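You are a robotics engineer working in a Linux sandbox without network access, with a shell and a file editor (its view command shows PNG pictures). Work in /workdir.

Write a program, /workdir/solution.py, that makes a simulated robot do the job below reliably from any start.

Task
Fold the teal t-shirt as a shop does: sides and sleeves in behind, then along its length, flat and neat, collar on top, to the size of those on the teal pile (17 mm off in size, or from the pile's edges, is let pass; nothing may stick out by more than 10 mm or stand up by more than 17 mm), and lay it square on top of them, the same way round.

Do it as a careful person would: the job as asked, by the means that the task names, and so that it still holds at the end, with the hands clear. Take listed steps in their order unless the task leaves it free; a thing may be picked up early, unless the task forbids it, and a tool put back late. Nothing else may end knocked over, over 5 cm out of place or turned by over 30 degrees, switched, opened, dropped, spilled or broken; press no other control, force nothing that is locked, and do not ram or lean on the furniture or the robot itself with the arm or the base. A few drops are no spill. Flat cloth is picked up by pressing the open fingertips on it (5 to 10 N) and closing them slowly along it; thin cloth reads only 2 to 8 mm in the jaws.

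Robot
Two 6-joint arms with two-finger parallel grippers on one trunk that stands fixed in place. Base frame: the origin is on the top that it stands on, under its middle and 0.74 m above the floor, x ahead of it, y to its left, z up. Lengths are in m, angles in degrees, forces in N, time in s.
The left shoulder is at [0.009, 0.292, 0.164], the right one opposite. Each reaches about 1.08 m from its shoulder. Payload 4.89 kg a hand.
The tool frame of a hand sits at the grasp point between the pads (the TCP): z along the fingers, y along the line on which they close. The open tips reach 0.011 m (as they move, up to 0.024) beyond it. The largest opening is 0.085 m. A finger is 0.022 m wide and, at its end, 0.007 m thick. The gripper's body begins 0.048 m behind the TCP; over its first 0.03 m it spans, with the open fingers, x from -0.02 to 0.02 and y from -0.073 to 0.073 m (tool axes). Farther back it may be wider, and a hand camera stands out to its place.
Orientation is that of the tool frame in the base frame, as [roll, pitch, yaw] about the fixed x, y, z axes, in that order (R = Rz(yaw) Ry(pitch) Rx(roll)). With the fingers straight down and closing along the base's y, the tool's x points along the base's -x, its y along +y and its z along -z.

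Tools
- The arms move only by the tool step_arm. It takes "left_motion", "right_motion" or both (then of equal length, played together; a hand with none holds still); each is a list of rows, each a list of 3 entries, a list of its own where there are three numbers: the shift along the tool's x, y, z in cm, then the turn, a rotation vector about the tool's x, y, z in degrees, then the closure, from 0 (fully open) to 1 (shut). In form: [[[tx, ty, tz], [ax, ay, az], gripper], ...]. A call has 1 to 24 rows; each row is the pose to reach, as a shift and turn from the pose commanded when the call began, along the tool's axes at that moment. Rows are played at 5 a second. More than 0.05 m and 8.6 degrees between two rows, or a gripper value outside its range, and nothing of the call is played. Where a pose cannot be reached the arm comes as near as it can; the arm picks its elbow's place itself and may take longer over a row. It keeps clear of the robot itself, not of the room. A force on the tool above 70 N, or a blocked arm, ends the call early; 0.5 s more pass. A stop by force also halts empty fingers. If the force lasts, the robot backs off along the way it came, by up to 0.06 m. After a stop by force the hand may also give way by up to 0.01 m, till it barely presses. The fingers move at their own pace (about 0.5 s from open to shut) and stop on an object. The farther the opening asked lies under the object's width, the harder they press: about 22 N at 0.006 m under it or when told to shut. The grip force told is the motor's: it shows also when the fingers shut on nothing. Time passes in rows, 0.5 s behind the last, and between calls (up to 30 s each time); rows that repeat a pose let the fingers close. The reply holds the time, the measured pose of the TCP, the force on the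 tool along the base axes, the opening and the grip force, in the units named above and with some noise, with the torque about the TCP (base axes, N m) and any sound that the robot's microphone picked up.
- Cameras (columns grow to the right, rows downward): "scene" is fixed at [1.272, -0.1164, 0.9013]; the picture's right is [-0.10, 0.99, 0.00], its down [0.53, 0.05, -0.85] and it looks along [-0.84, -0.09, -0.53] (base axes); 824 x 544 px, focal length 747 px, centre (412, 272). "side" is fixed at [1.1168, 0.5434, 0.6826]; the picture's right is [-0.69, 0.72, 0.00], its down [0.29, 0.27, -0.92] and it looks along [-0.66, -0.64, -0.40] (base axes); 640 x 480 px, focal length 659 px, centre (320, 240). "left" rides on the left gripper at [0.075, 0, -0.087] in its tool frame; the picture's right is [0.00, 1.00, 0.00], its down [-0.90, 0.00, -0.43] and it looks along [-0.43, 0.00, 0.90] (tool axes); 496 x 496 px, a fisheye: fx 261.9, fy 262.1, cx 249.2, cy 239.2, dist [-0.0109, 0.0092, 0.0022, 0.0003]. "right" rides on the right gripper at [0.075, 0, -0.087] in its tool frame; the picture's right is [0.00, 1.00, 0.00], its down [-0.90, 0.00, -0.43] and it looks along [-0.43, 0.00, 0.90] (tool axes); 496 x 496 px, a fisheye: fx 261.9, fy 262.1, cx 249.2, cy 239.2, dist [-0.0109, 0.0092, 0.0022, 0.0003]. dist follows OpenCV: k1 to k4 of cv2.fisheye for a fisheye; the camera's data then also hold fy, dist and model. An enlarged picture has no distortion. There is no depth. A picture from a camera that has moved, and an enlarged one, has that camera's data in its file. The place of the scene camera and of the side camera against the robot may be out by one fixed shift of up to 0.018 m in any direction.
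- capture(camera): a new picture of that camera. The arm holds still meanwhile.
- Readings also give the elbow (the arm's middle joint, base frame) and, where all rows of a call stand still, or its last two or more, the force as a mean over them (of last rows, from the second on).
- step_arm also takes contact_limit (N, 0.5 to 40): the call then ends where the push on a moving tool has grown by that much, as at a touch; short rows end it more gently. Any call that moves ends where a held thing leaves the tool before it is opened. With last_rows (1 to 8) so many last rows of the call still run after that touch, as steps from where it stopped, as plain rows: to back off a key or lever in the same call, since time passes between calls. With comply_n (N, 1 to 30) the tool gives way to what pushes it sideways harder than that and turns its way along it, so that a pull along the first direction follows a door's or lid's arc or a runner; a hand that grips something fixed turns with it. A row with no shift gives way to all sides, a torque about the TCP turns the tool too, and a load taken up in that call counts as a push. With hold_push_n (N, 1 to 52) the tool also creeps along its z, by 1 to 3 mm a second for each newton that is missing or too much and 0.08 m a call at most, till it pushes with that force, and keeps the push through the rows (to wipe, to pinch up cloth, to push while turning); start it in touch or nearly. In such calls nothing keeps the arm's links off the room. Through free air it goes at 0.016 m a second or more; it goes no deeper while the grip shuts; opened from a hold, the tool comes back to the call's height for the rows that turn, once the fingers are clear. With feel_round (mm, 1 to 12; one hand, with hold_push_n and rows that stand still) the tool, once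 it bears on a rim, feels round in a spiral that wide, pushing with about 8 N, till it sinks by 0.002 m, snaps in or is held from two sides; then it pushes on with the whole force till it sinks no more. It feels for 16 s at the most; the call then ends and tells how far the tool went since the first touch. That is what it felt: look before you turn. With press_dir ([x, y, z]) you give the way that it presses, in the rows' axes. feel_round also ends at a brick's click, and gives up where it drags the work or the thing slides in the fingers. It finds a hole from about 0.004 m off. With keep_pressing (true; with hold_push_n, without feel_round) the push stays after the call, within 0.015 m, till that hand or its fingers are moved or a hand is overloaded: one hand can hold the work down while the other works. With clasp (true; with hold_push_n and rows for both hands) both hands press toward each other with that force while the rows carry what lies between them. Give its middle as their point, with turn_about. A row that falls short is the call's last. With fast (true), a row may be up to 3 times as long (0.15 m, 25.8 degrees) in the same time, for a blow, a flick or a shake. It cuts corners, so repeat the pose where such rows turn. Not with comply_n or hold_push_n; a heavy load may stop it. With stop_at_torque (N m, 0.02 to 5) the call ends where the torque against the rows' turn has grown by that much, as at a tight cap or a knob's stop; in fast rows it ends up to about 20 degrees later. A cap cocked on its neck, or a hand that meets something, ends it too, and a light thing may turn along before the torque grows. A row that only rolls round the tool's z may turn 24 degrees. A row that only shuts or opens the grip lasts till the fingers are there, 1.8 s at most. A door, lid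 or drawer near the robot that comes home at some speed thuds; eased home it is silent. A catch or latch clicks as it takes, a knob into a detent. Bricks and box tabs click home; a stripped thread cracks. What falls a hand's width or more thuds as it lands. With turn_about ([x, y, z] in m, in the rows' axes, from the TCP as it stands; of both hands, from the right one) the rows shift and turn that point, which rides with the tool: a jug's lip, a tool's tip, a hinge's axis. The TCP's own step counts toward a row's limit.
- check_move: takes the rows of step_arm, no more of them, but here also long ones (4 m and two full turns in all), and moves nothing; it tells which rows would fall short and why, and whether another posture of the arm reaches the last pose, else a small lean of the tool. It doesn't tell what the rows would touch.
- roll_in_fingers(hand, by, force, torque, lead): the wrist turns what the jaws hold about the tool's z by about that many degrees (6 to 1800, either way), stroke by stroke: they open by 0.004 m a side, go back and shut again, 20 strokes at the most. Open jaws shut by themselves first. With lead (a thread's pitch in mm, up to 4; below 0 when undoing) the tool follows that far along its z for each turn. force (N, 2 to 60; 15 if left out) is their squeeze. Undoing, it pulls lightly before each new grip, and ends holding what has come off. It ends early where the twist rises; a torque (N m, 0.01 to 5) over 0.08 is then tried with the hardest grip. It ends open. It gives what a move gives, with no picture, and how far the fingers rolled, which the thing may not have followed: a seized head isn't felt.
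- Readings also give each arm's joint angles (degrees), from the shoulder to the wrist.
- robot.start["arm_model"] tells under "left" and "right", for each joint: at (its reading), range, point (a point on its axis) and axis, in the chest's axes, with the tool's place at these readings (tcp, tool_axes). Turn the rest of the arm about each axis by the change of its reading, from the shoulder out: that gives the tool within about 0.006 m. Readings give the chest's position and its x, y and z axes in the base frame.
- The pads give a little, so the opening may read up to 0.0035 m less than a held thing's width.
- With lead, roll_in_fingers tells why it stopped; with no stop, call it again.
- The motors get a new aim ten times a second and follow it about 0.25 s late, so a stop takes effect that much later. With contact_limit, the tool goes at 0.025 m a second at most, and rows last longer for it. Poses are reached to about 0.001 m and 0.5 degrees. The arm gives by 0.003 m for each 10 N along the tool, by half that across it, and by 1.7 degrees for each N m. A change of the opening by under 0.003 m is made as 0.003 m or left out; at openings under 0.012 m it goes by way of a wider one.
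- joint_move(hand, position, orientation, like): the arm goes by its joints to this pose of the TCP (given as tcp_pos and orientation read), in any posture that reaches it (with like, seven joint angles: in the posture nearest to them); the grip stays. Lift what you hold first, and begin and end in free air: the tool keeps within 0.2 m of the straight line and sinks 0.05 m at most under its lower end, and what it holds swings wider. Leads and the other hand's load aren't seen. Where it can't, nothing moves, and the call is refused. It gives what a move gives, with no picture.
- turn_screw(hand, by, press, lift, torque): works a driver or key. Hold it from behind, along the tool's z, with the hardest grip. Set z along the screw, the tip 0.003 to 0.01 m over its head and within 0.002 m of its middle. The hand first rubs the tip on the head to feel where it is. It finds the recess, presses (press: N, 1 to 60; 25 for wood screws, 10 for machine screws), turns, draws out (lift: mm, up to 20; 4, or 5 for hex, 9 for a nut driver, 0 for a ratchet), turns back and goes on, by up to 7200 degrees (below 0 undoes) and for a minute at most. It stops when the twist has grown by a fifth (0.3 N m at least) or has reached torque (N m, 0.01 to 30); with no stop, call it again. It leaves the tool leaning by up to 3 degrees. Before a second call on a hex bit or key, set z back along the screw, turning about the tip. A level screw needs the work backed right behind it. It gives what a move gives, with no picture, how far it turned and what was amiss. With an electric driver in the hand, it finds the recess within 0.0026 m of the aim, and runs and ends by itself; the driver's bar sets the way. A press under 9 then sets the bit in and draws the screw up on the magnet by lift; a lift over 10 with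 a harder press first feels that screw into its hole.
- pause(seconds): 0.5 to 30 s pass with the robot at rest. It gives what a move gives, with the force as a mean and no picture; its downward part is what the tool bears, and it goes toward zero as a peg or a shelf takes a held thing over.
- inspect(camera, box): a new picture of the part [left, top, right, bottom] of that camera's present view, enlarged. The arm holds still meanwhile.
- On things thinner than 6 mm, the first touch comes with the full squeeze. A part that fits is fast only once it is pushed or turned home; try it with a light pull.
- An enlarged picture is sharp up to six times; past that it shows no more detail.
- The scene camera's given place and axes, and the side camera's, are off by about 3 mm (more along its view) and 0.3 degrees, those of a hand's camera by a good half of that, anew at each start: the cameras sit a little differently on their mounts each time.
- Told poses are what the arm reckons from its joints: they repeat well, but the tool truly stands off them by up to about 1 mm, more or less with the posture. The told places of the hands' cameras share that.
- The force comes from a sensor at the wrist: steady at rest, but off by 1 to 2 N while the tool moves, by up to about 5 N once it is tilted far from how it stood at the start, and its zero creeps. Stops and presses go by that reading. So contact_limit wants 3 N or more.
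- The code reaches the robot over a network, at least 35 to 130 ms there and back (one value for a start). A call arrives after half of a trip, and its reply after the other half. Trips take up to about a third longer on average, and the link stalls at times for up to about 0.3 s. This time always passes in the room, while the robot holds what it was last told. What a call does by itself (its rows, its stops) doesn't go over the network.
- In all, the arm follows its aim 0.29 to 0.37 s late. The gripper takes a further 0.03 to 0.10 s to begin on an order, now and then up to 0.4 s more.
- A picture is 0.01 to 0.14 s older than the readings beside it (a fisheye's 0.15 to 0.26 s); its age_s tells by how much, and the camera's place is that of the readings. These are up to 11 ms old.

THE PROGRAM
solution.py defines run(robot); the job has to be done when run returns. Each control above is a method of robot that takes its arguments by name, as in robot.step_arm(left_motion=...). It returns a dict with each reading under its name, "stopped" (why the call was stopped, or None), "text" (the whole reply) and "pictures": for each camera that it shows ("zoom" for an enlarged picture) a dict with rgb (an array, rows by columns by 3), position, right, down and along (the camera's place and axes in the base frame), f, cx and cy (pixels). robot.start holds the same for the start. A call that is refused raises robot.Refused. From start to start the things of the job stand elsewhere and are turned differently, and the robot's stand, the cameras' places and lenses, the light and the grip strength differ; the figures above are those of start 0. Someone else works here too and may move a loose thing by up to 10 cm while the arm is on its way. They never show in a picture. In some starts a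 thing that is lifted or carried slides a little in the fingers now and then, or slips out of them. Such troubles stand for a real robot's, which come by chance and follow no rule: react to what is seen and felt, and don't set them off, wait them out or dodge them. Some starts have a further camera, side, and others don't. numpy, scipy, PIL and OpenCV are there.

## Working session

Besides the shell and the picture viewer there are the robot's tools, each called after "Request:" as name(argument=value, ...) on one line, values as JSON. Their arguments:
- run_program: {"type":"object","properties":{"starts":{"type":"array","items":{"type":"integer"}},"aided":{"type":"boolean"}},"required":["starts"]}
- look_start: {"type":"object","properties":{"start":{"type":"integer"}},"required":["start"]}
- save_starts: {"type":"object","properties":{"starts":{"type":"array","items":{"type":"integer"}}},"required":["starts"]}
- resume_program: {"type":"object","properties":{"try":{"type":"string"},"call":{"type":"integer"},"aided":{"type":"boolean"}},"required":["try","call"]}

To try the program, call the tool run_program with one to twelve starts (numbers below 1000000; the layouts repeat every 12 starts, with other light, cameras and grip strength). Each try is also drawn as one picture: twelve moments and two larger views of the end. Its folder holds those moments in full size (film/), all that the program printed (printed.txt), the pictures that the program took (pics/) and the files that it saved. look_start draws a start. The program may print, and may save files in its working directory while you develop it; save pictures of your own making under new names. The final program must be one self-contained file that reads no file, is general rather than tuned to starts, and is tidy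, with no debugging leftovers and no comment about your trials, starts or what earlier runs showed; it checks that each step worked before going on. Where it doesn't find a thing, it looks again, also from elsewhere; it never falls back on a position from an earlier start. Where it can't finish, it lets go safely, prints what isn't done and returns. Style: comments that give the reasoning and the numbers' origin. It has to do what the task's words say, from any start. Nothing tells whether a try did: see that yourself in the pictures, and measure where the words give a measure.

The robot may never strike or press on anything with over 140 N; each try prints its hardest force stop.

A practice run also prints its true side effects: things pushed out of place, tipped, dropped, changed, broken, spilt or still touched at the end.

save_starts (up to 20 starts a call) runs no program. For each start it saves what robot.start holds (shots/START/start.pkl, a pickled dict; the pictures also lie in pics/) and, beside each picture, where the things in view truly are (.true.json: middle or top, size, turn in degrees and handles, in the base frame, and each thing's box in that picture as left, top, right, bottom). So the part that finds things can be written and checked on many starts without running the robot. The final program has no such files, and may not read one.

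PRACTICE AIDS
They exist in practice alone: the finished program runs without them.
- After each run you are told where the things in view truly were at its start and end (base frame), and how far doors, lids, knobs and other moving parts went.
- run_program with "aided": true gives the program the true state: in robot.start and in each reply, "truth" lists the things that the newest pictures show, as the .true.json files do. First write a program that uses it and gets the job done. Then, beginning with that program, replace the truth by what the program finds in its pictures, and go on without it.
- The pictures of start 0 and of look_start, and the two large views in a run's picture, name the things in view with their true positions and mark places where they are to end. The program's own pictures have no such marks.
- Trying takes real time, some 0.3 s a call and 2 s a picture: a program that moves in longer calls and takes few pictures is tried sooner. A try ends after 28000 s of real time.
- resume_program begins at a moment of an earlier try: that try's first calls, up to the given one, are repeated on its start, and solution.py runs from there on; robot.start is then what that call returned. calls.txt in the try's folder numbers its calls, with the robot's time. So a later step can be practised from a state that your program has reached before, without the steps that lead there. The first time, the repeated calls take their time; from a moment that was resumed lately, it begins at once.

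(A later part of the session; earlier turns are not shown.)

```bash
cd /workdir; sed -n 288,542p src/job.py
```

```text
        """Lay the shirt, held by both sleeves, on its face with the collar towards the robot.

        The shoulders hang down from between the hands and would end under the shirt. So the body is
        first drawn straight till they all but touch the top; then the hands go back 0.07 m as they
        come down. That lays the shoulders out in front of a pleat, which is then drawn out.
        """
        span = self.hang_taut() - 0.02
        self.follow(*[self.pair(0.595, 0.39, span)] * 4)
        path = (0.57, 0.325, -10), (0.335, 0.165, -25), (0.365, 0.125, -25), (0.405, 0.011, -25)
        self.follow(*[self.pair(x, z, span, lean) for x, z, lean in path], step=[0.025, 0.035, 0.025, 0.03])
        self.arms.let_go({hand: 1j * SIDE[hand] for hand in HANDS})
        self.shirt_at = 0.4 + 1j * self.y
        self.draw_out(self.look_at_shirt()[1].points)

    def draw_out(self, line):
        """Pinch both shoulders and draw them towards the robot; the hem follows by about 0.04 m."""
        middle, spots = (line.imag.min() + line.imag.max()) / 2, {}
        for hand in HANDS:
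            edge = line[np.abs(line.imag - middle - 0.08 * SIDE[hand]) < 0.004]
            if not len(edge):
                raise Trouble('the shirt did not spread')
            spots[hand] = bite(edge[np.argmin(edge.real)], 1 + 0j, 0.02, -90.0 * SIDE[hand])
        self.arms.pinch(spots)
        goals = {hand: SHOULDERS + 1j * (self.y + 0.08 * SIDE[hand]) - self.arms.place(hand) for hand in HANDS}
        path = (0.2, 0.02), (0.85, 0.02), (1, 0.008)
        self.arms.move({hand: [self.arms.moved(hand, part * by, up) for part, up in path]
                        for hand, by in goals.items()}, step=0.025)
        self.arms.let_go(dict.fromkeys(HANDS, -1), 0.018)
        self.shirt_at = SHOULDERS + 0.18 + 1j * self.y

    def take_sleeves(self, span, keeper, face_up=False):
        """From a hold on two far corners, get each sleeve's tip into its own hand.

        Held by a sleeve and the opposite hem corner, the shirt lies down folded once, with the
        other sleeve flat on the robot's side. If its print is down, the held sleeve is in the
        right hand for the job. `keeper` is a hand known to hold a sleeve, or None. Returns the hand
        that took the flat sleeve.
        """
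        arms = self.arms
        for _ in range(5):
            self.lay_outwards(span)
            held = {hand: arms.place(hand) for hand in HANDS}
            self.last_held = list(held.values())
            arms.let_go({hand: 1j * SIDE[hand] for hand in HANDS if hand != keeper})
            if keeper:
                arms.move({keeper: arms.moved(keeper, lean=-10 - 30j * SIDE[keeper])})
            view, outline = self.look_at_shirt(holder=keeper, height=0.34)

            def expected(left, right, corner):
                turn = way((held['right'] - held['left']) / (right - left))
                origin = (held['left'] + held['right'] - turn * (left + right)) / 2
                return Corner(outline, corner, origin, turn, 0.13, 0.19)

            def again(hand, inward):
                return bite(outline.outermost(held[hand], -inward, 0.06) or held[hand], inward)
            sleeves = {'left': expected(np.conj(SLEEVE), HEM, SLEEVE),
                       'right': expected(np.conj(HEM), SLEEVE, np.conj(SLEEVE))}
            hems = {hand: expected(SLEEVE, np.conj(SLEEVE), np.conj(own(OTHER[hand], HEM))) for hand in HANDS}
            margin = {hand: max(sleeves[hand].score - 0.65, hems[hand].score - 0.7) for hand in HANDS}
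            if keeper and margin[keeper] <= 0:
                arms.let_go({keeper: 1j * SIDE[keeper]})
                keeper = None
            hand = keeper or max(HANDS, key=lambda h: max(sleeves[h].score, hems[h].score))
            free, sleeve, hem = OTHER[hand], sleeves[hand], hems[hand]
            face_up = face_up or view.shows_print(outline.points)
            log('diagonal', keeper, [c.score for c in (*sleeves.values(), *hems.values())], face_up)  #D
            if hem.score > max(0.7, sleeve.score + 0.1):        # held by both sleeves
                grips = {free: bite(hem.place, hem.inward)}
                arms.pinch(grips if keeper else {**grips, hand: again(hand, -1j * SIDE[hand])})
            elif sleeve.score <= 0.65:
                raise Trouble('no sleeve came to lie flat')
            else:
                flat, lying = bite(sleeve.place, sleeve.inward), again(hand, heading(-110 * SIDE[hand]))
                if not face_up:
                    arms.pinch({free: flat} if keeper else {free: flat, hand: lying})
                    return free
                if keeper:
                    arms.let_go({keeper: 1j * SIDE[keeper]})
                hand = self.take_first([(hand, flat), (free, lying)])       # the sleeves must change hands
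                self.take_far_end(hand)
            keeper, span, face_up = hand, self.hang_taut(), False
        raise Trouble('the sleeves could not be told apart')

    def spread(self, afresh):
        """Get the shirt flat on its face, collar towards the robot; returns its origin, turn and outline.

        A sleeve first caught in the heap is often twisted in the jaws, and stays so when it is pinched
        again. So each further round keeps the sleeve that was last taken flat and lets the other fall.
        With `afresh` the shirt is first taken as a heap however it lies, so that what has failed is not repeated.
        """
        arms, self.y, taken_flat = self.arms, self.work_y(), None
        for _ in range(5):
            view, outline = self.look_at_shirt()
            origin, turn, fit = fit_shirt(outline)
            tips, hems, necks = ({hand: Corner(outline, own(hand, corner), origin, turn, 0.06) for hand in HANDS}
                                 for corner in (SLEEVE, HEM, NECK))
            laid, face_up = not afresh and fit > 0.5 and abs(degrees(-turn)) < 35, view.shows_print(outline.points)
            log('lie', fit, degrees(-turn), laid, face_up, [[c.score for c in d.values()] for d in (tips, hems, necks)], area(outline.points) / area(SHIRT))  #D
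            if laid and not face_up and all(pair[hand].score > 0.7 for pair in (tips, hems, necks) for hand in HANDS):
                origin, collar = (np.mean([corner.place for corner in pair.values()]) for pair in (hems, necks))
                log('length', abs(collar - origin), origin)  #D
                if abs(collar - origin) > 0.415:        # drawn out it measures 0.43 m; a pleat takes 0.02 m or more
                    return origin, way(collar - origin), outline
            keepers = [hand for hand in HANDS if tips[hand].score > 0.7 and hems[OTHER[hand]].score > 0.5]
            if laid and keepers:
                keeper = taken_flat if taken_flat in keepers else keepers[0]
                arms.pinch({hand: bite(corner.place, corner.inward)
                            for hand, corner in ((keeper, tips[keeper]), (OTHER[keeper], hems[OTHER[keeper]]))})
                taken_flat = self.take_sleeves(self.hang_taut(), keeper, face_up)
            else:
                taken_flat = self.take_sleeves(self.take_far_corners(outline), None)
            self.lay_by_sleeves()
            afresh = False
        raise Trouble('the shirt did not come to lie flat')

    # ------------------------------------------------------------ folding

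    def roll_over(self, goals, levels):
        """Draw the held edges to their goals low over the shirt, and let go at height `level`.

        Kept low, the flap stays taut and the fold rolls along; from a high arc it falls in pleats.
        """
        arms = self.arms
        shift = {hand: goal - arms.place(hand) for hand, goal in goals.items()}
        arms.move({hand: [arms.moved(hand, part * by, up) for part, up in (
            (min(0.2, 0.03 / abs(by)), 0.03), (0.75, 0.028 + levels[hand]), (1, levels[hand]))]
            for hand, by in shift.items()}, step=0.028)
        arms.let_go({hand: way(by) for hand, by in shift.items()})

    def fold_sides(self, origin, turn, outline):
        """Fold each side in with its sleeve; returns the origin and turn of the strip.

        After each fold the frame is fitted to the folds made so far, so that the second comes
        parallel to the first and the strip's width away from it.
        """
        done = np.abs(STRIP.imag) < 0.07
        for hand, farther, level in zip(HANDS, (0.004, 0.018), (0.012, 0.018)):
            outward = turn * own(hand, 1j)
            tip, hem = (Corner(outline, own(hand, corner), origin, turn, 0.06) for corner in (SLEEVE, HEM))
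            log('side', tip.score, hem.score)  #D
            if tip.score < 0.55 or hem.score < 0.55:
                raise Trouble('a side of the shirt does not lie flat')
            spots = {hand: bite(tip.place, -outward, 0.018),        # the hem's grip: a finger's half width up
                     OTHER[hand]: bite(hem.place + 0.013 * turn, -outward, 0.018)}
            self.arms.pinch(spots, hover=0.06)
            # To the mirror image in the fold line, and a little farther: the cloth held came from
            # farther out, and the second flap drags the narrower shirt along.
            self.roll_over({h: spot[0] - outward * (2 * ((spot[0] - origin) / outward).real - WIDTH + farther)
                            for h, spot in spots.items()}, {hand: level, OTHER[hand]: 0.008})
            self.shirt_at = origin + 0.21 * turn
            _, outline = self.look_at_shirt()
            log_edges('side', outline, origin, turn)  #D
            done |= own(hand, STRIP).imag > 0
            origin, turn, _ = outline.fit(STRIP[done], tangents(STRIP)[done], origin, turn,
                                          (0.04, 0.03, 0.02, 0.012, 0.012))
            log_edges('refit', outline, origin, turn)  #D
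        local = (outline.points - origin) / turn
        log('strip', np.ptp(local.real), np.ptp(local.imag))  #D
        inject('sides')  #D
        if not 0.17 < np.ptp(local.imag) < 0.197 or np.ptp(local.real) < 0.4:       # else it ends out of tolerance
            raise Trouble('the sides are not folded in neatly')
        return origin, turn

    # ------------------------------------------------------------ onto the pile

    def slide(self, tracks, force):
        """Press the open fingertips down and take what lies under them along over the smooth top."""
        arms = self.arms
        arms.press({hand: track[0] for hand, track in tracks.items()}, force)
        arms.move({hand: track[1:] + pose(0j, arms.height(hand) - track[0][2]) for hand, track in tracks.items()},
                  step=0.03, exact=min(map(len, tracks.values())) - 1)
        arms.move({hand: arms.moved(hand, up=0.08) for hand in tracks})

    def swing_strip(self, origin, turn, side):
        """Turn the strip by both its ends till its hem points to that side; returns its origin and turn.

        It turns about a point near its hem, so that the collar clears the arm's base. It ends with
        its hem near the middle, where both hands can work one behind the other.
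        """
        collar = 'left' if side < 0 else 'right'
        pivot, angle, end = origin + 0.12 * turn, degrees(-1j * side / turn), STATION - 0.05j * side
        frames = [(pivot - 0.12 * turn * heading(a), a) for a in np.linspace(0, angle, 7)] + [(end, angle)]
        ways = [sliding_tracks(hand, [(at + along * turn * heading(a), a) for at, a in frames], 0.008, 0.04)
                for hand, along in ((collar, 0.385), (OTHER[collar], 0.04))]
        for (first, first_rods), (second, second_rods) in product(*ways):
            if overlap(first_rods, second_rods).max() < 1e-6:
                self.slide({collar: first, OTHER[collar]: second}, 3)
                return end, -1j * side
        raise Trouble('the arms have no room to turn the strip')

    def slide_pile(self, middle, turn):
        """Slide and turn the pile to there, looking after each go.

        It turns only from x = 0.35 m outwards, where its corners clear the arms' bases, and a
        twentieth less than the fingers do. Under less than 5 N its shirts shift on each other.
        The folded shirt is uneven: both fingertips only grip it from about 12 N on. Each go may still
        rumple it, so with it on top 0.02 m and 8 degrees are near enough.
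        """
        slack = 2 if self.print_on_pile else 1
        for _ in range(4):
            start, angle = self.pile[0], degrees(turn / self.pile[1])
            if abs(start - middle) < 0.01 * slack and abs(angle) < 4 * slack:
                return
            first, last = (complex(max(0.35, place.real), place.imag) if abs(start - middle) > 0.1 else place
                           for place in (start, middle))
            motions = [(start, 0), *((first + part * (last - first), part * angle * 1.05) for part in np.arange(7) / 6),
                       (middle, angle * 1.05)]
            for hand in sorted(HANDS, key=lambda hand: -SIDE[hand] * (start + middle).imag):
                tracks = sliding_tracks(hand, motions, PILE_TOP + (0.02 if self.print_on_pile else 0.006), WIDEST)
                if tracks:
                    break
            else:
                raise Trouble('the arms have no room to slide the pile')
            self.arms.move({OTHER[hand]: parked(OTHER[hand], middle)})
            self.slide({hand: tracks[0][0]}, 15 if self.print_on_pile else 5.5)
            self.pile = (middle, turn)
            self.look_at_pile()
        raise Trouble('the pile does not slide as it should')

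    def look_at_strip(self, origin, turn):
        """The strip's origin, turn and outline, fitted anew from about there."""
        self.shirt_at = origin + 0.21 * turn
        _, outline = self.look_at_shirt()
        origin, turn, off = outline.fit(STRIP, tangents(STRIP), outline.points.mean() - turn * STRIP.mean(), turn,
                                        (0.06, 0.04, 0.03, 0.02, 0.012, 0.012))
        log_edges('strip', outline, origin, turn); log('fit', agreement(off), agreement(off / 2), off.max())  #D
        if agreement(off / 2) < 0.8:
            raise Trouble('the strip has come apart')
        return origin, turn, outline

    def across(self, direction):
        """For each hand the way to its side of the strip: the one on the pile's side works nearer the robot."""
        outward = 1j * direction * np.sign((1j * direction).real)
        return {hand: -outward * SIDE[hand] * np.sign(self.pile[1].imag) for hand in HANDS}

    def take_end(self, outline, origin, outward, depth, aside=None, rake=0.0):
        """Pinch the end of the strip that points `outward`, with each hand `aside` from the middle line.

        Without `aside` the fingers end flush with the side folds: farther in, the outer one would run
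        into a fold's open end and stay caught there. Returns how far the grips lie from the pile's
        fold end, and each one's place about that. An end that lies askew has to be carried so, or
        the strip swings to one side.
        """
        local, spots, sides = (outline.points - origin) / outward, {}, []
        for hand, across in self.across(outward).items():
            out = local.imag * (across / outward).imag
            off = aside or out[local.real > local.real.max() - 0.035].max() - 0.01
            edge = local.real[np.abs(out - off) < 0.004]
            if not len(edge) or off < 0.05:
                raise Trouble('the strip has come apart')
            like = -180.0 * SIDE[hand] * (across.real > 0)          # the cameras point away from each other
            spots[hand] = (*bite(origin + edge.max() * outward + off * across, -outward, depth, like), rake)
            sides.append((off + 0.002) * np.sign((across / self.pile[1]).imag))     # a little wider, to keep it taut
        self.arms.pinch(spots, 0.004, least=0.0018)
        ahead = np.array([((self.arms.place(hand) - self.pile[0]) / self.pile[1]).real for hand in HANDS])
```

```bash
cd /workdir; cat src/arm.py
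```

```text
"""Fold the teal t-shirt as a shop does and lay it on the pile.

1. The shirt is hung from two corners and laid down again till each hand has a sleeve, and is
   then laid flat on its face.
2. Each side is folded in with its sleeve. That leaves a strip as wide as the pile.
3. A packet falls open when two grippers carry it, so the fold along the length is made on the
   pile: that is slid up to the strip's hem, the hem half is laid on it, and the collar half is
   brought over on top.
4. The shirt is patted flat and measured, and the pile is slid back to where it stood.

Each step is checked by a hand camera or by feel. Where one has not worked, the hands let go, the
pile is cleared and put back, and the job begins again from what is then seen.

Places and directions on the top are complex numbers, x + iy in the base frame (m).
"""
from contextlib import suppress
from itertools import product

import cv2
import numpy as np
from scipy.spatial import cKDTree
from scipy.spatial.transform import Rotation

HANDS = ('left', 'right')
SIDE = {'left': 1, 'right': -1}
OTHER = {'left': 'right', 'right': 'left'}
UP = np.array([0.0, 0.0, 1.0])


class Trouble(Exception):
    """A step did not work; the hands let go and the job goes on from what is then seen."""


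def norm(v):
    return np.linalg.norm(v, axis=-1)


def unit(v):
    return v / np.maximum(norm(v), 1e-9)[..., None]


def way(z):
    """The direction of a complex number, as one of length 1."""
    return z / np.maximum(np.abs(z), 1e-9)


def degrees(z):
    return np.degrees(np.angle(z))


def heading(angle):
    return np.exp(1j * np.radians(angle))


def xy(z):
    return np.stack([np.real(z), np.imag(z)], -1)


# ---------------------------------------------------------------- the arms' geometry

TIP = 0.024          # the shut fingertips end this far beyond the TCP
WIDEST = 0.085       # the largest opening


def pose(place, z, yaw=0.0, lean=0j, opening=0.0):
    """A hand's pose: shut fingertips' x, y, z, yaw, lean in x and y, opening.

    At yaw 0 the jaws close along y and the camera is on the robot's side. The lean points
    where the fingertips point and is as long as the tilt from upright in degrees.
    """
    return np.array([place.real, place.imag, z, yaw, lean.real, lean.imag, opening])


def axes(poses):
    """The tool's axes (as columns) for each pose."""
    c, s = np.cos(np.radians(poses[..., 3])), np.sin(np.radians(poses[..., 3]))
    o = 0 * c
    upright = np.stack([np.stack(row, -1) for row in ((-c, -s, o), (-s, c, o), (o, o, o - 1))], -2)
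    tilt = np.radians(np.stack([poses[..., 5], -poses[..., 4], o], -1))
    return Rotation.from_rotvec(tilt.reshape(-1, 3)).as_matrix().reshape(upright.shape) @ upright


def drawn_back(opening):
    """How much shorter open fingers are than shut ones: 0.057 m links give the 0.013 m told."""
    return 0.057 - np.sqrt(0.057 ** 2 - (max(opening, 0.01) / 2 - 0.005) ** 2)


# The robot stops short of itself but does not say how to get round, and does not guard its
# grippers from each other. So moves are checked on a model of rods, with the link lengths of
# arm_model and radii read off the pictures: base, shoulder, upper arm, elbow, forearm, two
# wrist links, flange, gripper, fingers, camera and the box opposite the camera.
RADII = np.array([.105, .09, .08, .09, .066, .05, .047, .046, .028, .02, .025, .02])
OWN_PAIRS = np.array([(i, j) for i in range(3) for j in range(6, 12)] + [(4, 10), (4, 11)]).T
BASE = 0.06 + 0.42j                                  # the left arm's; the right one is opposite
MAST = np.array([[0.0, 0.0, 0.0], [-0.06, 0.0, 1.0]])


def rod_gap(a, b):
    """The least distance between line segments a and b."""
    def dot(p, q):
        return np.einsum('...k,...k->...', p, q)
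    u, v, w = a[..., 1, :] - a[..., 0, :], b[..., 1, :] - b[..., 0, :], a[..., 0, :] - b[..., 0, :]
    uu, uv, vv, uw, vw = dot(u, u) + 1e-9, dot(u, v), dot(v, v) + 1e-9, dot(u, w), dot(v, w)
    s = np.clip((uv * vw - vv * uw) / (uu * vv - uv * uv + 1e-12), 0, 1)
    t = np.clip((uv * s + vw) / vv, 0, 1)
    s = np.clip((uv * t - uw) / uu, 0, 1)
    return norm(w + s[..., None] * u - t[..., None] * v)


def arm_rods(hand, poses):
    """One arm's rods for each pose (elbow up), and the squared depth to which it breaks limits."""
    mirror = np.array([1, SIDE[hand], 1.0])
    x, y, z = np.moveaxis(axes(poses), -1, 0) * mirror
    tip = poses[:, :3] * mirror
    base = np.array([BASE.real, BASE.imag, 0.164]) + 0 * tip
    flange = tip - 0.266 * z
    radius = norm((flange - base)[:, :2])
    swing = (np.arctan2((flange - base)[:, 1], (flange - base)[:, 0])
             + np.arcsin(np.minimum(1, 0.1335 / radius)))
    out = np.stack([np.cos(swing), np.sin(swing), 0 * swing], -1)
    across = np.cross(UP, out)
    link = np.cross(z, across)
    wrist = flange - 0.1 * unit(link)
    ahead, above = ((wrist - base) * out).sum(-1), (wrist - base)[:, 2]
    reach = np.hypot(ahead, above)
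    bend = np.arccos(np.clip((reach ** 2 - 0.425 ** 2 - 0.392 ** 2) / (2 * 0.425 * 0.392), -1, 1))
    rise = np.arctan2(ahead, above) - np.arctan2(0.392 * np.sin(bend), 0.425 + 0.392 * np.cos(bend))
    elbow = base + 0.425 * (out * np.sin(rise)[:, None] + UP * np.cos(rise)[:, None])
    body, jaw = (0.04 + 0.1 * poses[:, 6:]) * y, poses[:, 6:] / 2 * y
    rods = mirror * np.stack([np.stack(ends, 1) for ends in (
        (base - 0.16 * UP, base + 0.01 * UP),
        (base, base - 0.16 * across),
        (base - 0.138 * across, elbow - 0.138 * across),
        (elbow - 0.02 * across, elbow - 0.15 * across),
        (elbow - 0.007 * across, wrist + 0.127 * across),
        (wrist + 0.16 * across, wrist),
        (wrist - 0.01 * unit(link), flange),
        (flange - 0.02 * z, flange + 0.13 * z),
        (tip - 0.09 * z - body, tip - 0.09 * z + body),
        (tip - 0.03 * z - jaw, tip - 0.03 * z + jaw),
        (tip - 0.115 * z + 0.075 * x, tip - 0.13 * z + 0.03 * x),
        (tip - 0.14 * z - 0.05 * x, tip - 0.14 * z))], 1)
    i, j = OWN_PAIRS
    depth = np.c_[
        RADII[i] + RADII[j] + 0.006 - rod_gap(rods[:, i], rods[:, j]),
        0.15 - rod_gap(rods[:, 0], rods[:, 5]),
        RADII[2:8] + 0.02 - rod_gap(rods[:, 2:8], MAST),
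        RADII[8:] + 0.048 - rod_gap(rods[:, 8:], MAST),            # its foot is wider
        -0.15 - rods[:, 2:5, :, 0].min(-1),                        # a wall may stand behind
        rods[:, 4:, :, 0].max(-1) + RADII[4:] - 0.69,              # and one ahead
        (RADII + 0.004 - rods[..., 2].min(-1))[:, [5, 6, 7, 8, 10, 11]],      # the top
        0.18 - radius, reach - 0.79, 0.16 - reach,                 # folded up or stretched out
        0.2 * (0.4 - norm(link)),                                  # the wrist's dead point
        0.002 * (np.abs(SIDE[hand] * poses[:, 3] - np.degrees(swing)) - 155),
        0.003 * (norm(poses[:, 4:6]) - 62)]
    return rods, (np.maximum(depth, 0) ** 2).sum(1)


def overlap(left, right):
    """The squared depth to which the two arms' rods come nearer each other than 0.012 m."""
    depth = RADII[:, None] + RADII + 0.012 - rod_gap(left[:, :, None], right[:, None])
    return (np.maximum(depth, 0) ** 2).sum((1, 2))


def strain(rows):
    """How deep (m) each row of poses for both hands breaks any limit; 0 where it is clear."""
    (left, a), (right, b) = arm_rods('left', rows['left']), arm_rods('right', rows['right'])
    return np.sqrt(a + b + overlap(left, right))


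def relax(rows, hands, freedom):
    """Lean the given hands, in place and smoothly over 5 rows, till the rows are clear.

    The fingertips stay where they are; `freedom` is 0 for a row that must not change.
    Returns the worst strain that is left.
    """
    leans = [(hand, k) for hand in hands for k in (4, 5)]
    index = np.arange(len(freedom))
    spread = np.maximum(0, 1 - np.abs(index[:, None] - index) / 5)
    for _ in range(25):
        now = strain(rows)
        bad = np.flatnonzero((now > 0.001) & (freedom > 0))
        if not len(bad):
            break
        probe = {hand: np.tile(rows[hand][bad], (len(leans), 1, 1)) for hand in HANDS}
        for n, (hand, k) in enumerate(leans):
            probe[hand][n, :, k] += 0.5
        probed = strain({hand: probe[hand].reshape(-1, 7) for hand in HANDS})
        slope = (probed.reshape(len(leans), -1) - now[bad]).T / 0.5
        step = -unit(slope) * np.minimum(6, (now[bad] + 0.002) / np.maximum(norm(slope), 1e-5))[:, None]
        weight = spread[:, bad] * now[bad] / now[bad].max()
        change = weight @ step / np.maximum(weight.sum(1), 1e-9)[:, None]
        for n, (hand, k) in enumerate(leans):
            rows[hand][:, k] += change[:, n] * spread[:, bad].max(1) * freedom
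    return strain(rows)[1:].max()


def grips(hand, place, inward, opening, like=0.0, rake=0.0, leeway=20.0, level=0.0):
    """Poses on the top whose jaws close within `leeway` degrees of `inward`, best first.

    The inner finger comes down on `place`. Both fingertips have to touch, so the hand may
    only tilt about the closing line. Best is upright, along `inward`, with a yaw near `like`.
    """
    off, turn, tilt = (grid.ravel() for grid in np.meshgrid(
        np.linspace(-leeway, leeway, 5), np.arange(-360, 361, 180), np.arange(-48, 49, 6.0)))
    yaw = degrees(inward) - 90 + off + turn
    poses = np.c_[xy(place - opening / 2 * inward * heading(off)),
                  level + 0.011 * np.abs(np.sin(np.radians(tilt))),        # a finger's half width dips
                  yaw, xy(tilt * heading(yaw) + rake * inward * heading(off)), np.full(len(yaw), opening)]
    cost = (off / 20) ** 2 + (tilt / 22) ** 2 + ((yaw - like) / 90) ** 2
    clear = arm_rods(hand, poses)[1] + arm_rods(hand, poses + pose(0j, 0.07))[1] < 1e-6
    best = np.flatnonzero(clear)[np.argsort(cost[clear])][:60]
    return poses[best], cost[best]


# ---------------------------------------------------------------- moving the arms

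class Arms:
    """Turns lists of poses into rows of step_arm and keeps track of where the hands are."""

    def __init__(self, robot):
        self.robot = robot
        self.reply = robot.start
        self.pose = {hand: pose(0j, 0, opening=min(WIDEST, self.width(hand))) for hand in HANDS}
        self.aim = {}
        for hand in HANDS:
            self.take_reading(hand)

    def take_reading(self, hand):
        """Take the measured pose as the commanded one, as the robot does after a stop."""
        tcp = np.array(self.reply[hand + '_tcp_pos'], float)
        tool = Rotation.from_euler('xyz', self.reply[hand + '_orientation'], degrees=True).as_matrix()
        self.aim[hand] = (tcp, tool)
        lean = way(complex(*tool[:2, 2])) * np.degrees(np.arccos(np.clip(-tool[2, 2], -1, 1)))
        upright = Rotation.from_rotvec([-lean.imag, lean.real, 0], degrees=True).apply(tool[:, 0])
        joints = self.reply[hand + '_joint angles']
        wound = SIDE[hand] * (joints[6] - joints[0])       # tells which turn the yaw is in
        yaw = (degrees(-complex(*upright[:2])) - wound + 180) % 360 - 180 + wound
        tip = tcp + TIP * tool[:, 2]
        self.pose[hand] = pose(complex(*tip[:2]), tip[2], yaw, lean, self.pose[hand][6])

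    def place(self, hand):
        return complex(*self.pose[hand][:2])

    def height(self, hand):
        return self.pose[hand][2]

    def force(self, hand):
        return np.array(self.reply[hand + '_contact_force'], float)

    def width(self, hand):
        return self.reply[hand + '_gripper_width']

    def moved(self, hand, by=0j, up=0.0, lean=None, opening=None):
        """The hand's present pose with some changes."""
        new = self.pose[hand] + pose(by, up)
        if lean is not None:
            new[4:6] = xy(lean)
        if opening is not None:
            new[6] = opening
        return new

    def plan(self, ways, step=0.047, exact=0, pace=1):
        """Rows through the waypoints, `step` apart (one value, or one for each leg).

        The last `exact` waypoints keep their lean. Returns the rows and their worst strain.
        """
        start = self.pose
        ways = {hand: list(np.atleast_2d(points)) for hand, points in ways.items()}
        legs = max(map(len, ways.values()))
        points = {hand: [start[hand]] + ways.get(hand, []) for hand in HANDS}
        points = {hand: p + p[-1:] * (legs + 1 - len(p)) for hand, p in points.items()}
        rows, ends = {hand: [start[hand]] for hand in HANDS}, [0]
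        for leg, length in enumerate(np.broadcast_to(step, legs)):
            change = {hand: points[hand][leg + 1] - points[hand][leg] for hand in HANDS}
            count = int(np.ceil(max(0.1, *(max(norm(c[:3]) / length, norm(c[3:6]) / 8.4 / pace)
                                           for c in change.values()))))
            for hand in HANDS:       # the opening changes at once: in steps the jaws would flutter
                rows[hand] += [np.r_[(points[hand][leg] + change[hand] * k / count)[:6],
                                     points[hand][leg + 1][6]] for k in range(1, count + 1)]
            ends.append(ends[-1] + count)
        rows = {hand: np.array(rows[hand]) for hand in HANDS}
        index = np.arange(ends[-1] + 1)
        freedom = np.minimum(1, index / 1.5)
        if exact:
            freedom = np.minimum(freedom, np.clip((ends[-exact] - index) / 1.5, 0, 1))
        return rows, relax(rows, list(ways), freedom)

    def move(self, ways, step=0.047, exact=0, fast=False):
        """Move the hands through their waypoints (hand: one pose or several), 24 rows a call."""
        pace = 3 if fast else 1
        rows, worst = self.plan(ways, step, exact, pace)
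        if worst > 0.002: log('STRAIN', worst, [rows[h][strain(rows).argmax()] for h in HANDS])  #D
        if worst > 0.025:       # more than the margins that the rods are drawn with
            raise Trouble('the arms have no clear way')
        aims = {hand: [(*self.aim[hand], None)] for hand in ways}
        for i in range(1, len(rows['left'])):
            legs = {}
            for hand in ways:
                tcp, tool, _ = aims[hand][-1]
                new = axes(rows[hand][i])
                legs[hand] = (tcp, tool, rows[hand][i, :3] - TIP * new[:, 2] - tcp,
                              Rotation.from_matrix(tool.T @ new).as_rotvec())
            # Leaning can take a row past the 0.05 m and 8.6 degrees allowed: then split it.
            parts = int(np.ceil(max(0.1, *(max(norm(shift) / 0.0497, np.degrees(norm(turn)) / 8.55) / pace
                                           for _, _, shift, turn in legs.values()))))
            for hand, (tcp, tool, shift, turn) in legs.items():
                aims[hand] += [(tcp + shift * k, tool @ Rotation.from_rotvec(turn * k).as_matrix(),
                                rows[hand][i, 6]) for k in np.arange(1, parts + 1) / parts]
        for first in range(1, len(aims[next(iter(ways))]), 24):
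            self.play({hand: aims[hand][first:first + 24] for hand in ways}, fast)
        for hand in ways:
            self.pose[hand] = rows[hand][-1]

    def play(self, aims, fast):
        """One call of step_arm through the aims (hand: rows of TCP, axes, opening)."""
        motions = {}
        for hand, rows in aims.items():
            origin, frame = self.aim[hand]
            motions[hand + '_motion'] = [
                [(100 * frame.T @ (tcp - origin)).tolist(),
                 Rotation.from_matrix(frame.T @ tool).as_rotvec(degrees=True).tolist(),
                 float(1 - opening / WIDEST)] for tcp, tool, opening in rows]
        try:
            self.reply = self.robot.step_arm(**motions, **({'fast': True} if fast else {}))
        except self.robot.Refused as refusal:
            for hand in aims:
                self.take_reading(hand)
            raise Trouble(f'a move was refused: {refusal}')
        for hand, rows in aims.items():
            self.aim[hand], self.pose[hand][6] = rows[-1][:2], rows[-1][2]
        missed = max(norm(self.aim[hand][0] - self.reply[hand + '_tcp_pos']) for hand in aims)
        stopped = self.reply['stopped']
        log_step(self, aims, missed)  #D
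        if stopped or missed > 0.02:
            for hand in aims:
                self.take_reading(hand)
            if 'held thing' not in (stopped or '') or any(self.pose[hand][6] == 0 for hand in aims):
                raise Trouble(stopped or 'a hand fell short of its aim')
            # Open fingers that rest on cloth can count as holding it: go on from the nearest row.
            nearest = np.argmin(np.sum([
                [norm(tcp - self.aim[hand][0]) + 0.2 * norm((tool - self.aim[hand][1]).ravel())
                 for tcp, tool, _ in rows] for hand, rows in aims.items()], axis=0))
            self.play({hand: rows[nearest:] for hand, rows in aims.items()}, fast)

    def choose(self, wanted, idle=None):
        """The best grips (hand: arguments of `grips`) that keep the arms apart, or None.

        A hand without a grip stays where it is, or at the pose `idle`.
        """
        poses, costs, rods = {}, {}, {}
        for hand in HANDS:
            poses[hand], costs[hand] = (grips(hand, *wanted[hand]) if hand in wanted else
                                        (np.array([self.pose[hand] if idle is None else idle]), np.zeros(1)))
            if not len(costs[hand]):
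                return None
            rods[hand] = [arm_rods(hand, poses[hand] + pose(0j, up * (hand in wanted)))[0] for up in (0, 0.07)]
        total = costs['left'][:, None] + costs['right']
        order = np.argsort(total.ravel())
        for first in range(0, len(order), 200):
            i, j = np.unravel_index(order[first:first + 200], total.shape)
            clear = np.flatnonzero(sum(overlap(left[i], right[j]) for left, right in zip(*rods.values())) < 2e-6)
            if len(clear):
                return {hand: poses[hand][k[clear[0]]] for hand, k in zip(HANDS, (i, j)) if hand in wanted}
        return None

    def pinch(self, wanted, thickness=0.002, hover=0.07, least=0.0009):
        """Press the open fingertips on the cloth with 5 to 10 N and shut them along it.

        Jaws that then read under `least` try again, wider and deeper. Empty ones also lean by 3 degrees
        (0.002 m): where the inner finger rests on many layers, the outer one passes over the edge.
        """
        chosen = self.choose(wanted)
        if chosen is None:
            raise Trouble('the cloth is out of reach')
        inward = {hand: way(wanted[hand][0] - complex(*grip[:2])) for hand, grip in chosen.items()}

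        def at(hand, z, opening=None):
            grip = chosen[hand].copy()
            if opening is not None:     # the hand follows the outer finger in, so that the inner one stays put
                grip += pose(inward[hand] * (grip[6] - opening) / 2, 0, opening=opening - grip[6])
            grip[2] += z - drawn_back(grip[6]) * np.cos(np.radians(norm(grip[4:6])))
            return grip
        for _ in range(3):
            self.move({hand: [self.moved(hand, up=max(0, hover - self.height(hand)), opening=grip[6]),
                              at(hand, hover), at(hand, thickness + 0.014)] for hand, grip in chosen.items()},
                      exact=2 if hover <= 0.07 else 1)
            unloaded = {hand: self.force(hand)[2] for hand in chosen}
            level = dict.fromkeys(chosen, thickness)
            for _ in range(5):
                self.move({hand: at(hand, level[hand]) for hand in chosen}, exact=1)
                load = {hand: self.force(hand)[2] - unloaded[hand] for hand in chosen}
                # Arm and pads give about 0.001 m for each 2.2 N.
                level = {hand: level[hand] - np.clip((7.5 - load[hand]) / 2200, -0.01, 0.003) for hand in chosen}
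                if all(3.5 < load[hand] < 14 for hand in chosen):
                    break
            # Slowly down to 0.012 m; from there the gripper would open again between steps.
            self.move({hand: [at(hand, level[hand], opening) for opening in (*np.linspace(grip[6], 0.013, 4), 0)]
                       for hand, grip in chosen.items()}, exact=5)
            log('pinched', [(h, round(self.width(h), 4), self.force(h)[2] - unloaded[h]) for h in chosen])  #D
            chosen = {hand: grip + pose(0.004 * inward[hand], 0, 0, 3 * inward[hand] * (not self.holds(hand)), 0.008)
                      for hand, grip in chosen.items() if self.width(hand) < least}
            if not chosen:
                return
            hover = thickness + 0.03
        raise Trouble('the fingers did not get hold of the cloth')

    def press(self, spots, force):
        """Set the fingertips down at their poses or below, till each hand bears `force`."""
        spots = {hand: spot + pose(0j, -drawn_back(spot[6])) for hand, spot in spots.items()}
        self.move({hand: [self.moved(hand, up=max(0, 0.12 - self.height(hand)), opening=spot[6]),
                          spot + pose(0j, 0.07), spot] for hand, spot in spots.items()}, exact=2)
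        unloaded = {hand: self.force(hand)[2] for hand in spots}
        for _ in range(14):
            loads = {hand: self.force(hand)[2] - unloaded[hand] for hand in spots}
            deeper = {hand: self.moved(hand, up=-0.004 if load < 0.8 else -0.002)
                      for hand, load in loads.items() if load < force}
            if not deeper:
                return
            self.move(deeper, exact=1)
        raise Trouble('the fingers found nothing to press on')

    def holds(self, hand):
        """Whether the jaws are shut on cloth: empty they read 0, on a double layer 0.0015 m or more."""
        return self.pose[hand][6] == 0 and self.width(hand) > 0.0009

    def let_go(self, towards, slide=0.03, wider=0.0):
        """Open a little and slide off the cloth (hand: direction), which smooths the pinch out.

        A bunch of many layers swells as the jaws open and stays wedged in them, unless they open
        `wider`; the hand shifts so that only the outer finger makes that room.
        """
        self.move({hand: [self.moved(hand, (by + wider / 2) * toward, up, opening=self.width(hand) + 0.018 + wider)
                          for by, up in ((0, 0), (slide, 0), (slide + 0.01, 0.06))]
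                   for hand, toward in towards.items()}, step=[0.02, 0.02, 0.035])

    def picture(self, hand, box=None):
        """A new picture from that hand's camera, or an enlarged one of the box."""
        try:
            reply = self.robot.capture(camera=hand) if box is None else self.robot.inspect(camera=hand, box=box)
        except self.robot.Refused as refusal:
            raise Trouble(f'a picture was refused: {refusal}')
        self.seen = reply.get('truth')  #D
        return next(iter(reply['pictures'].values()))
```

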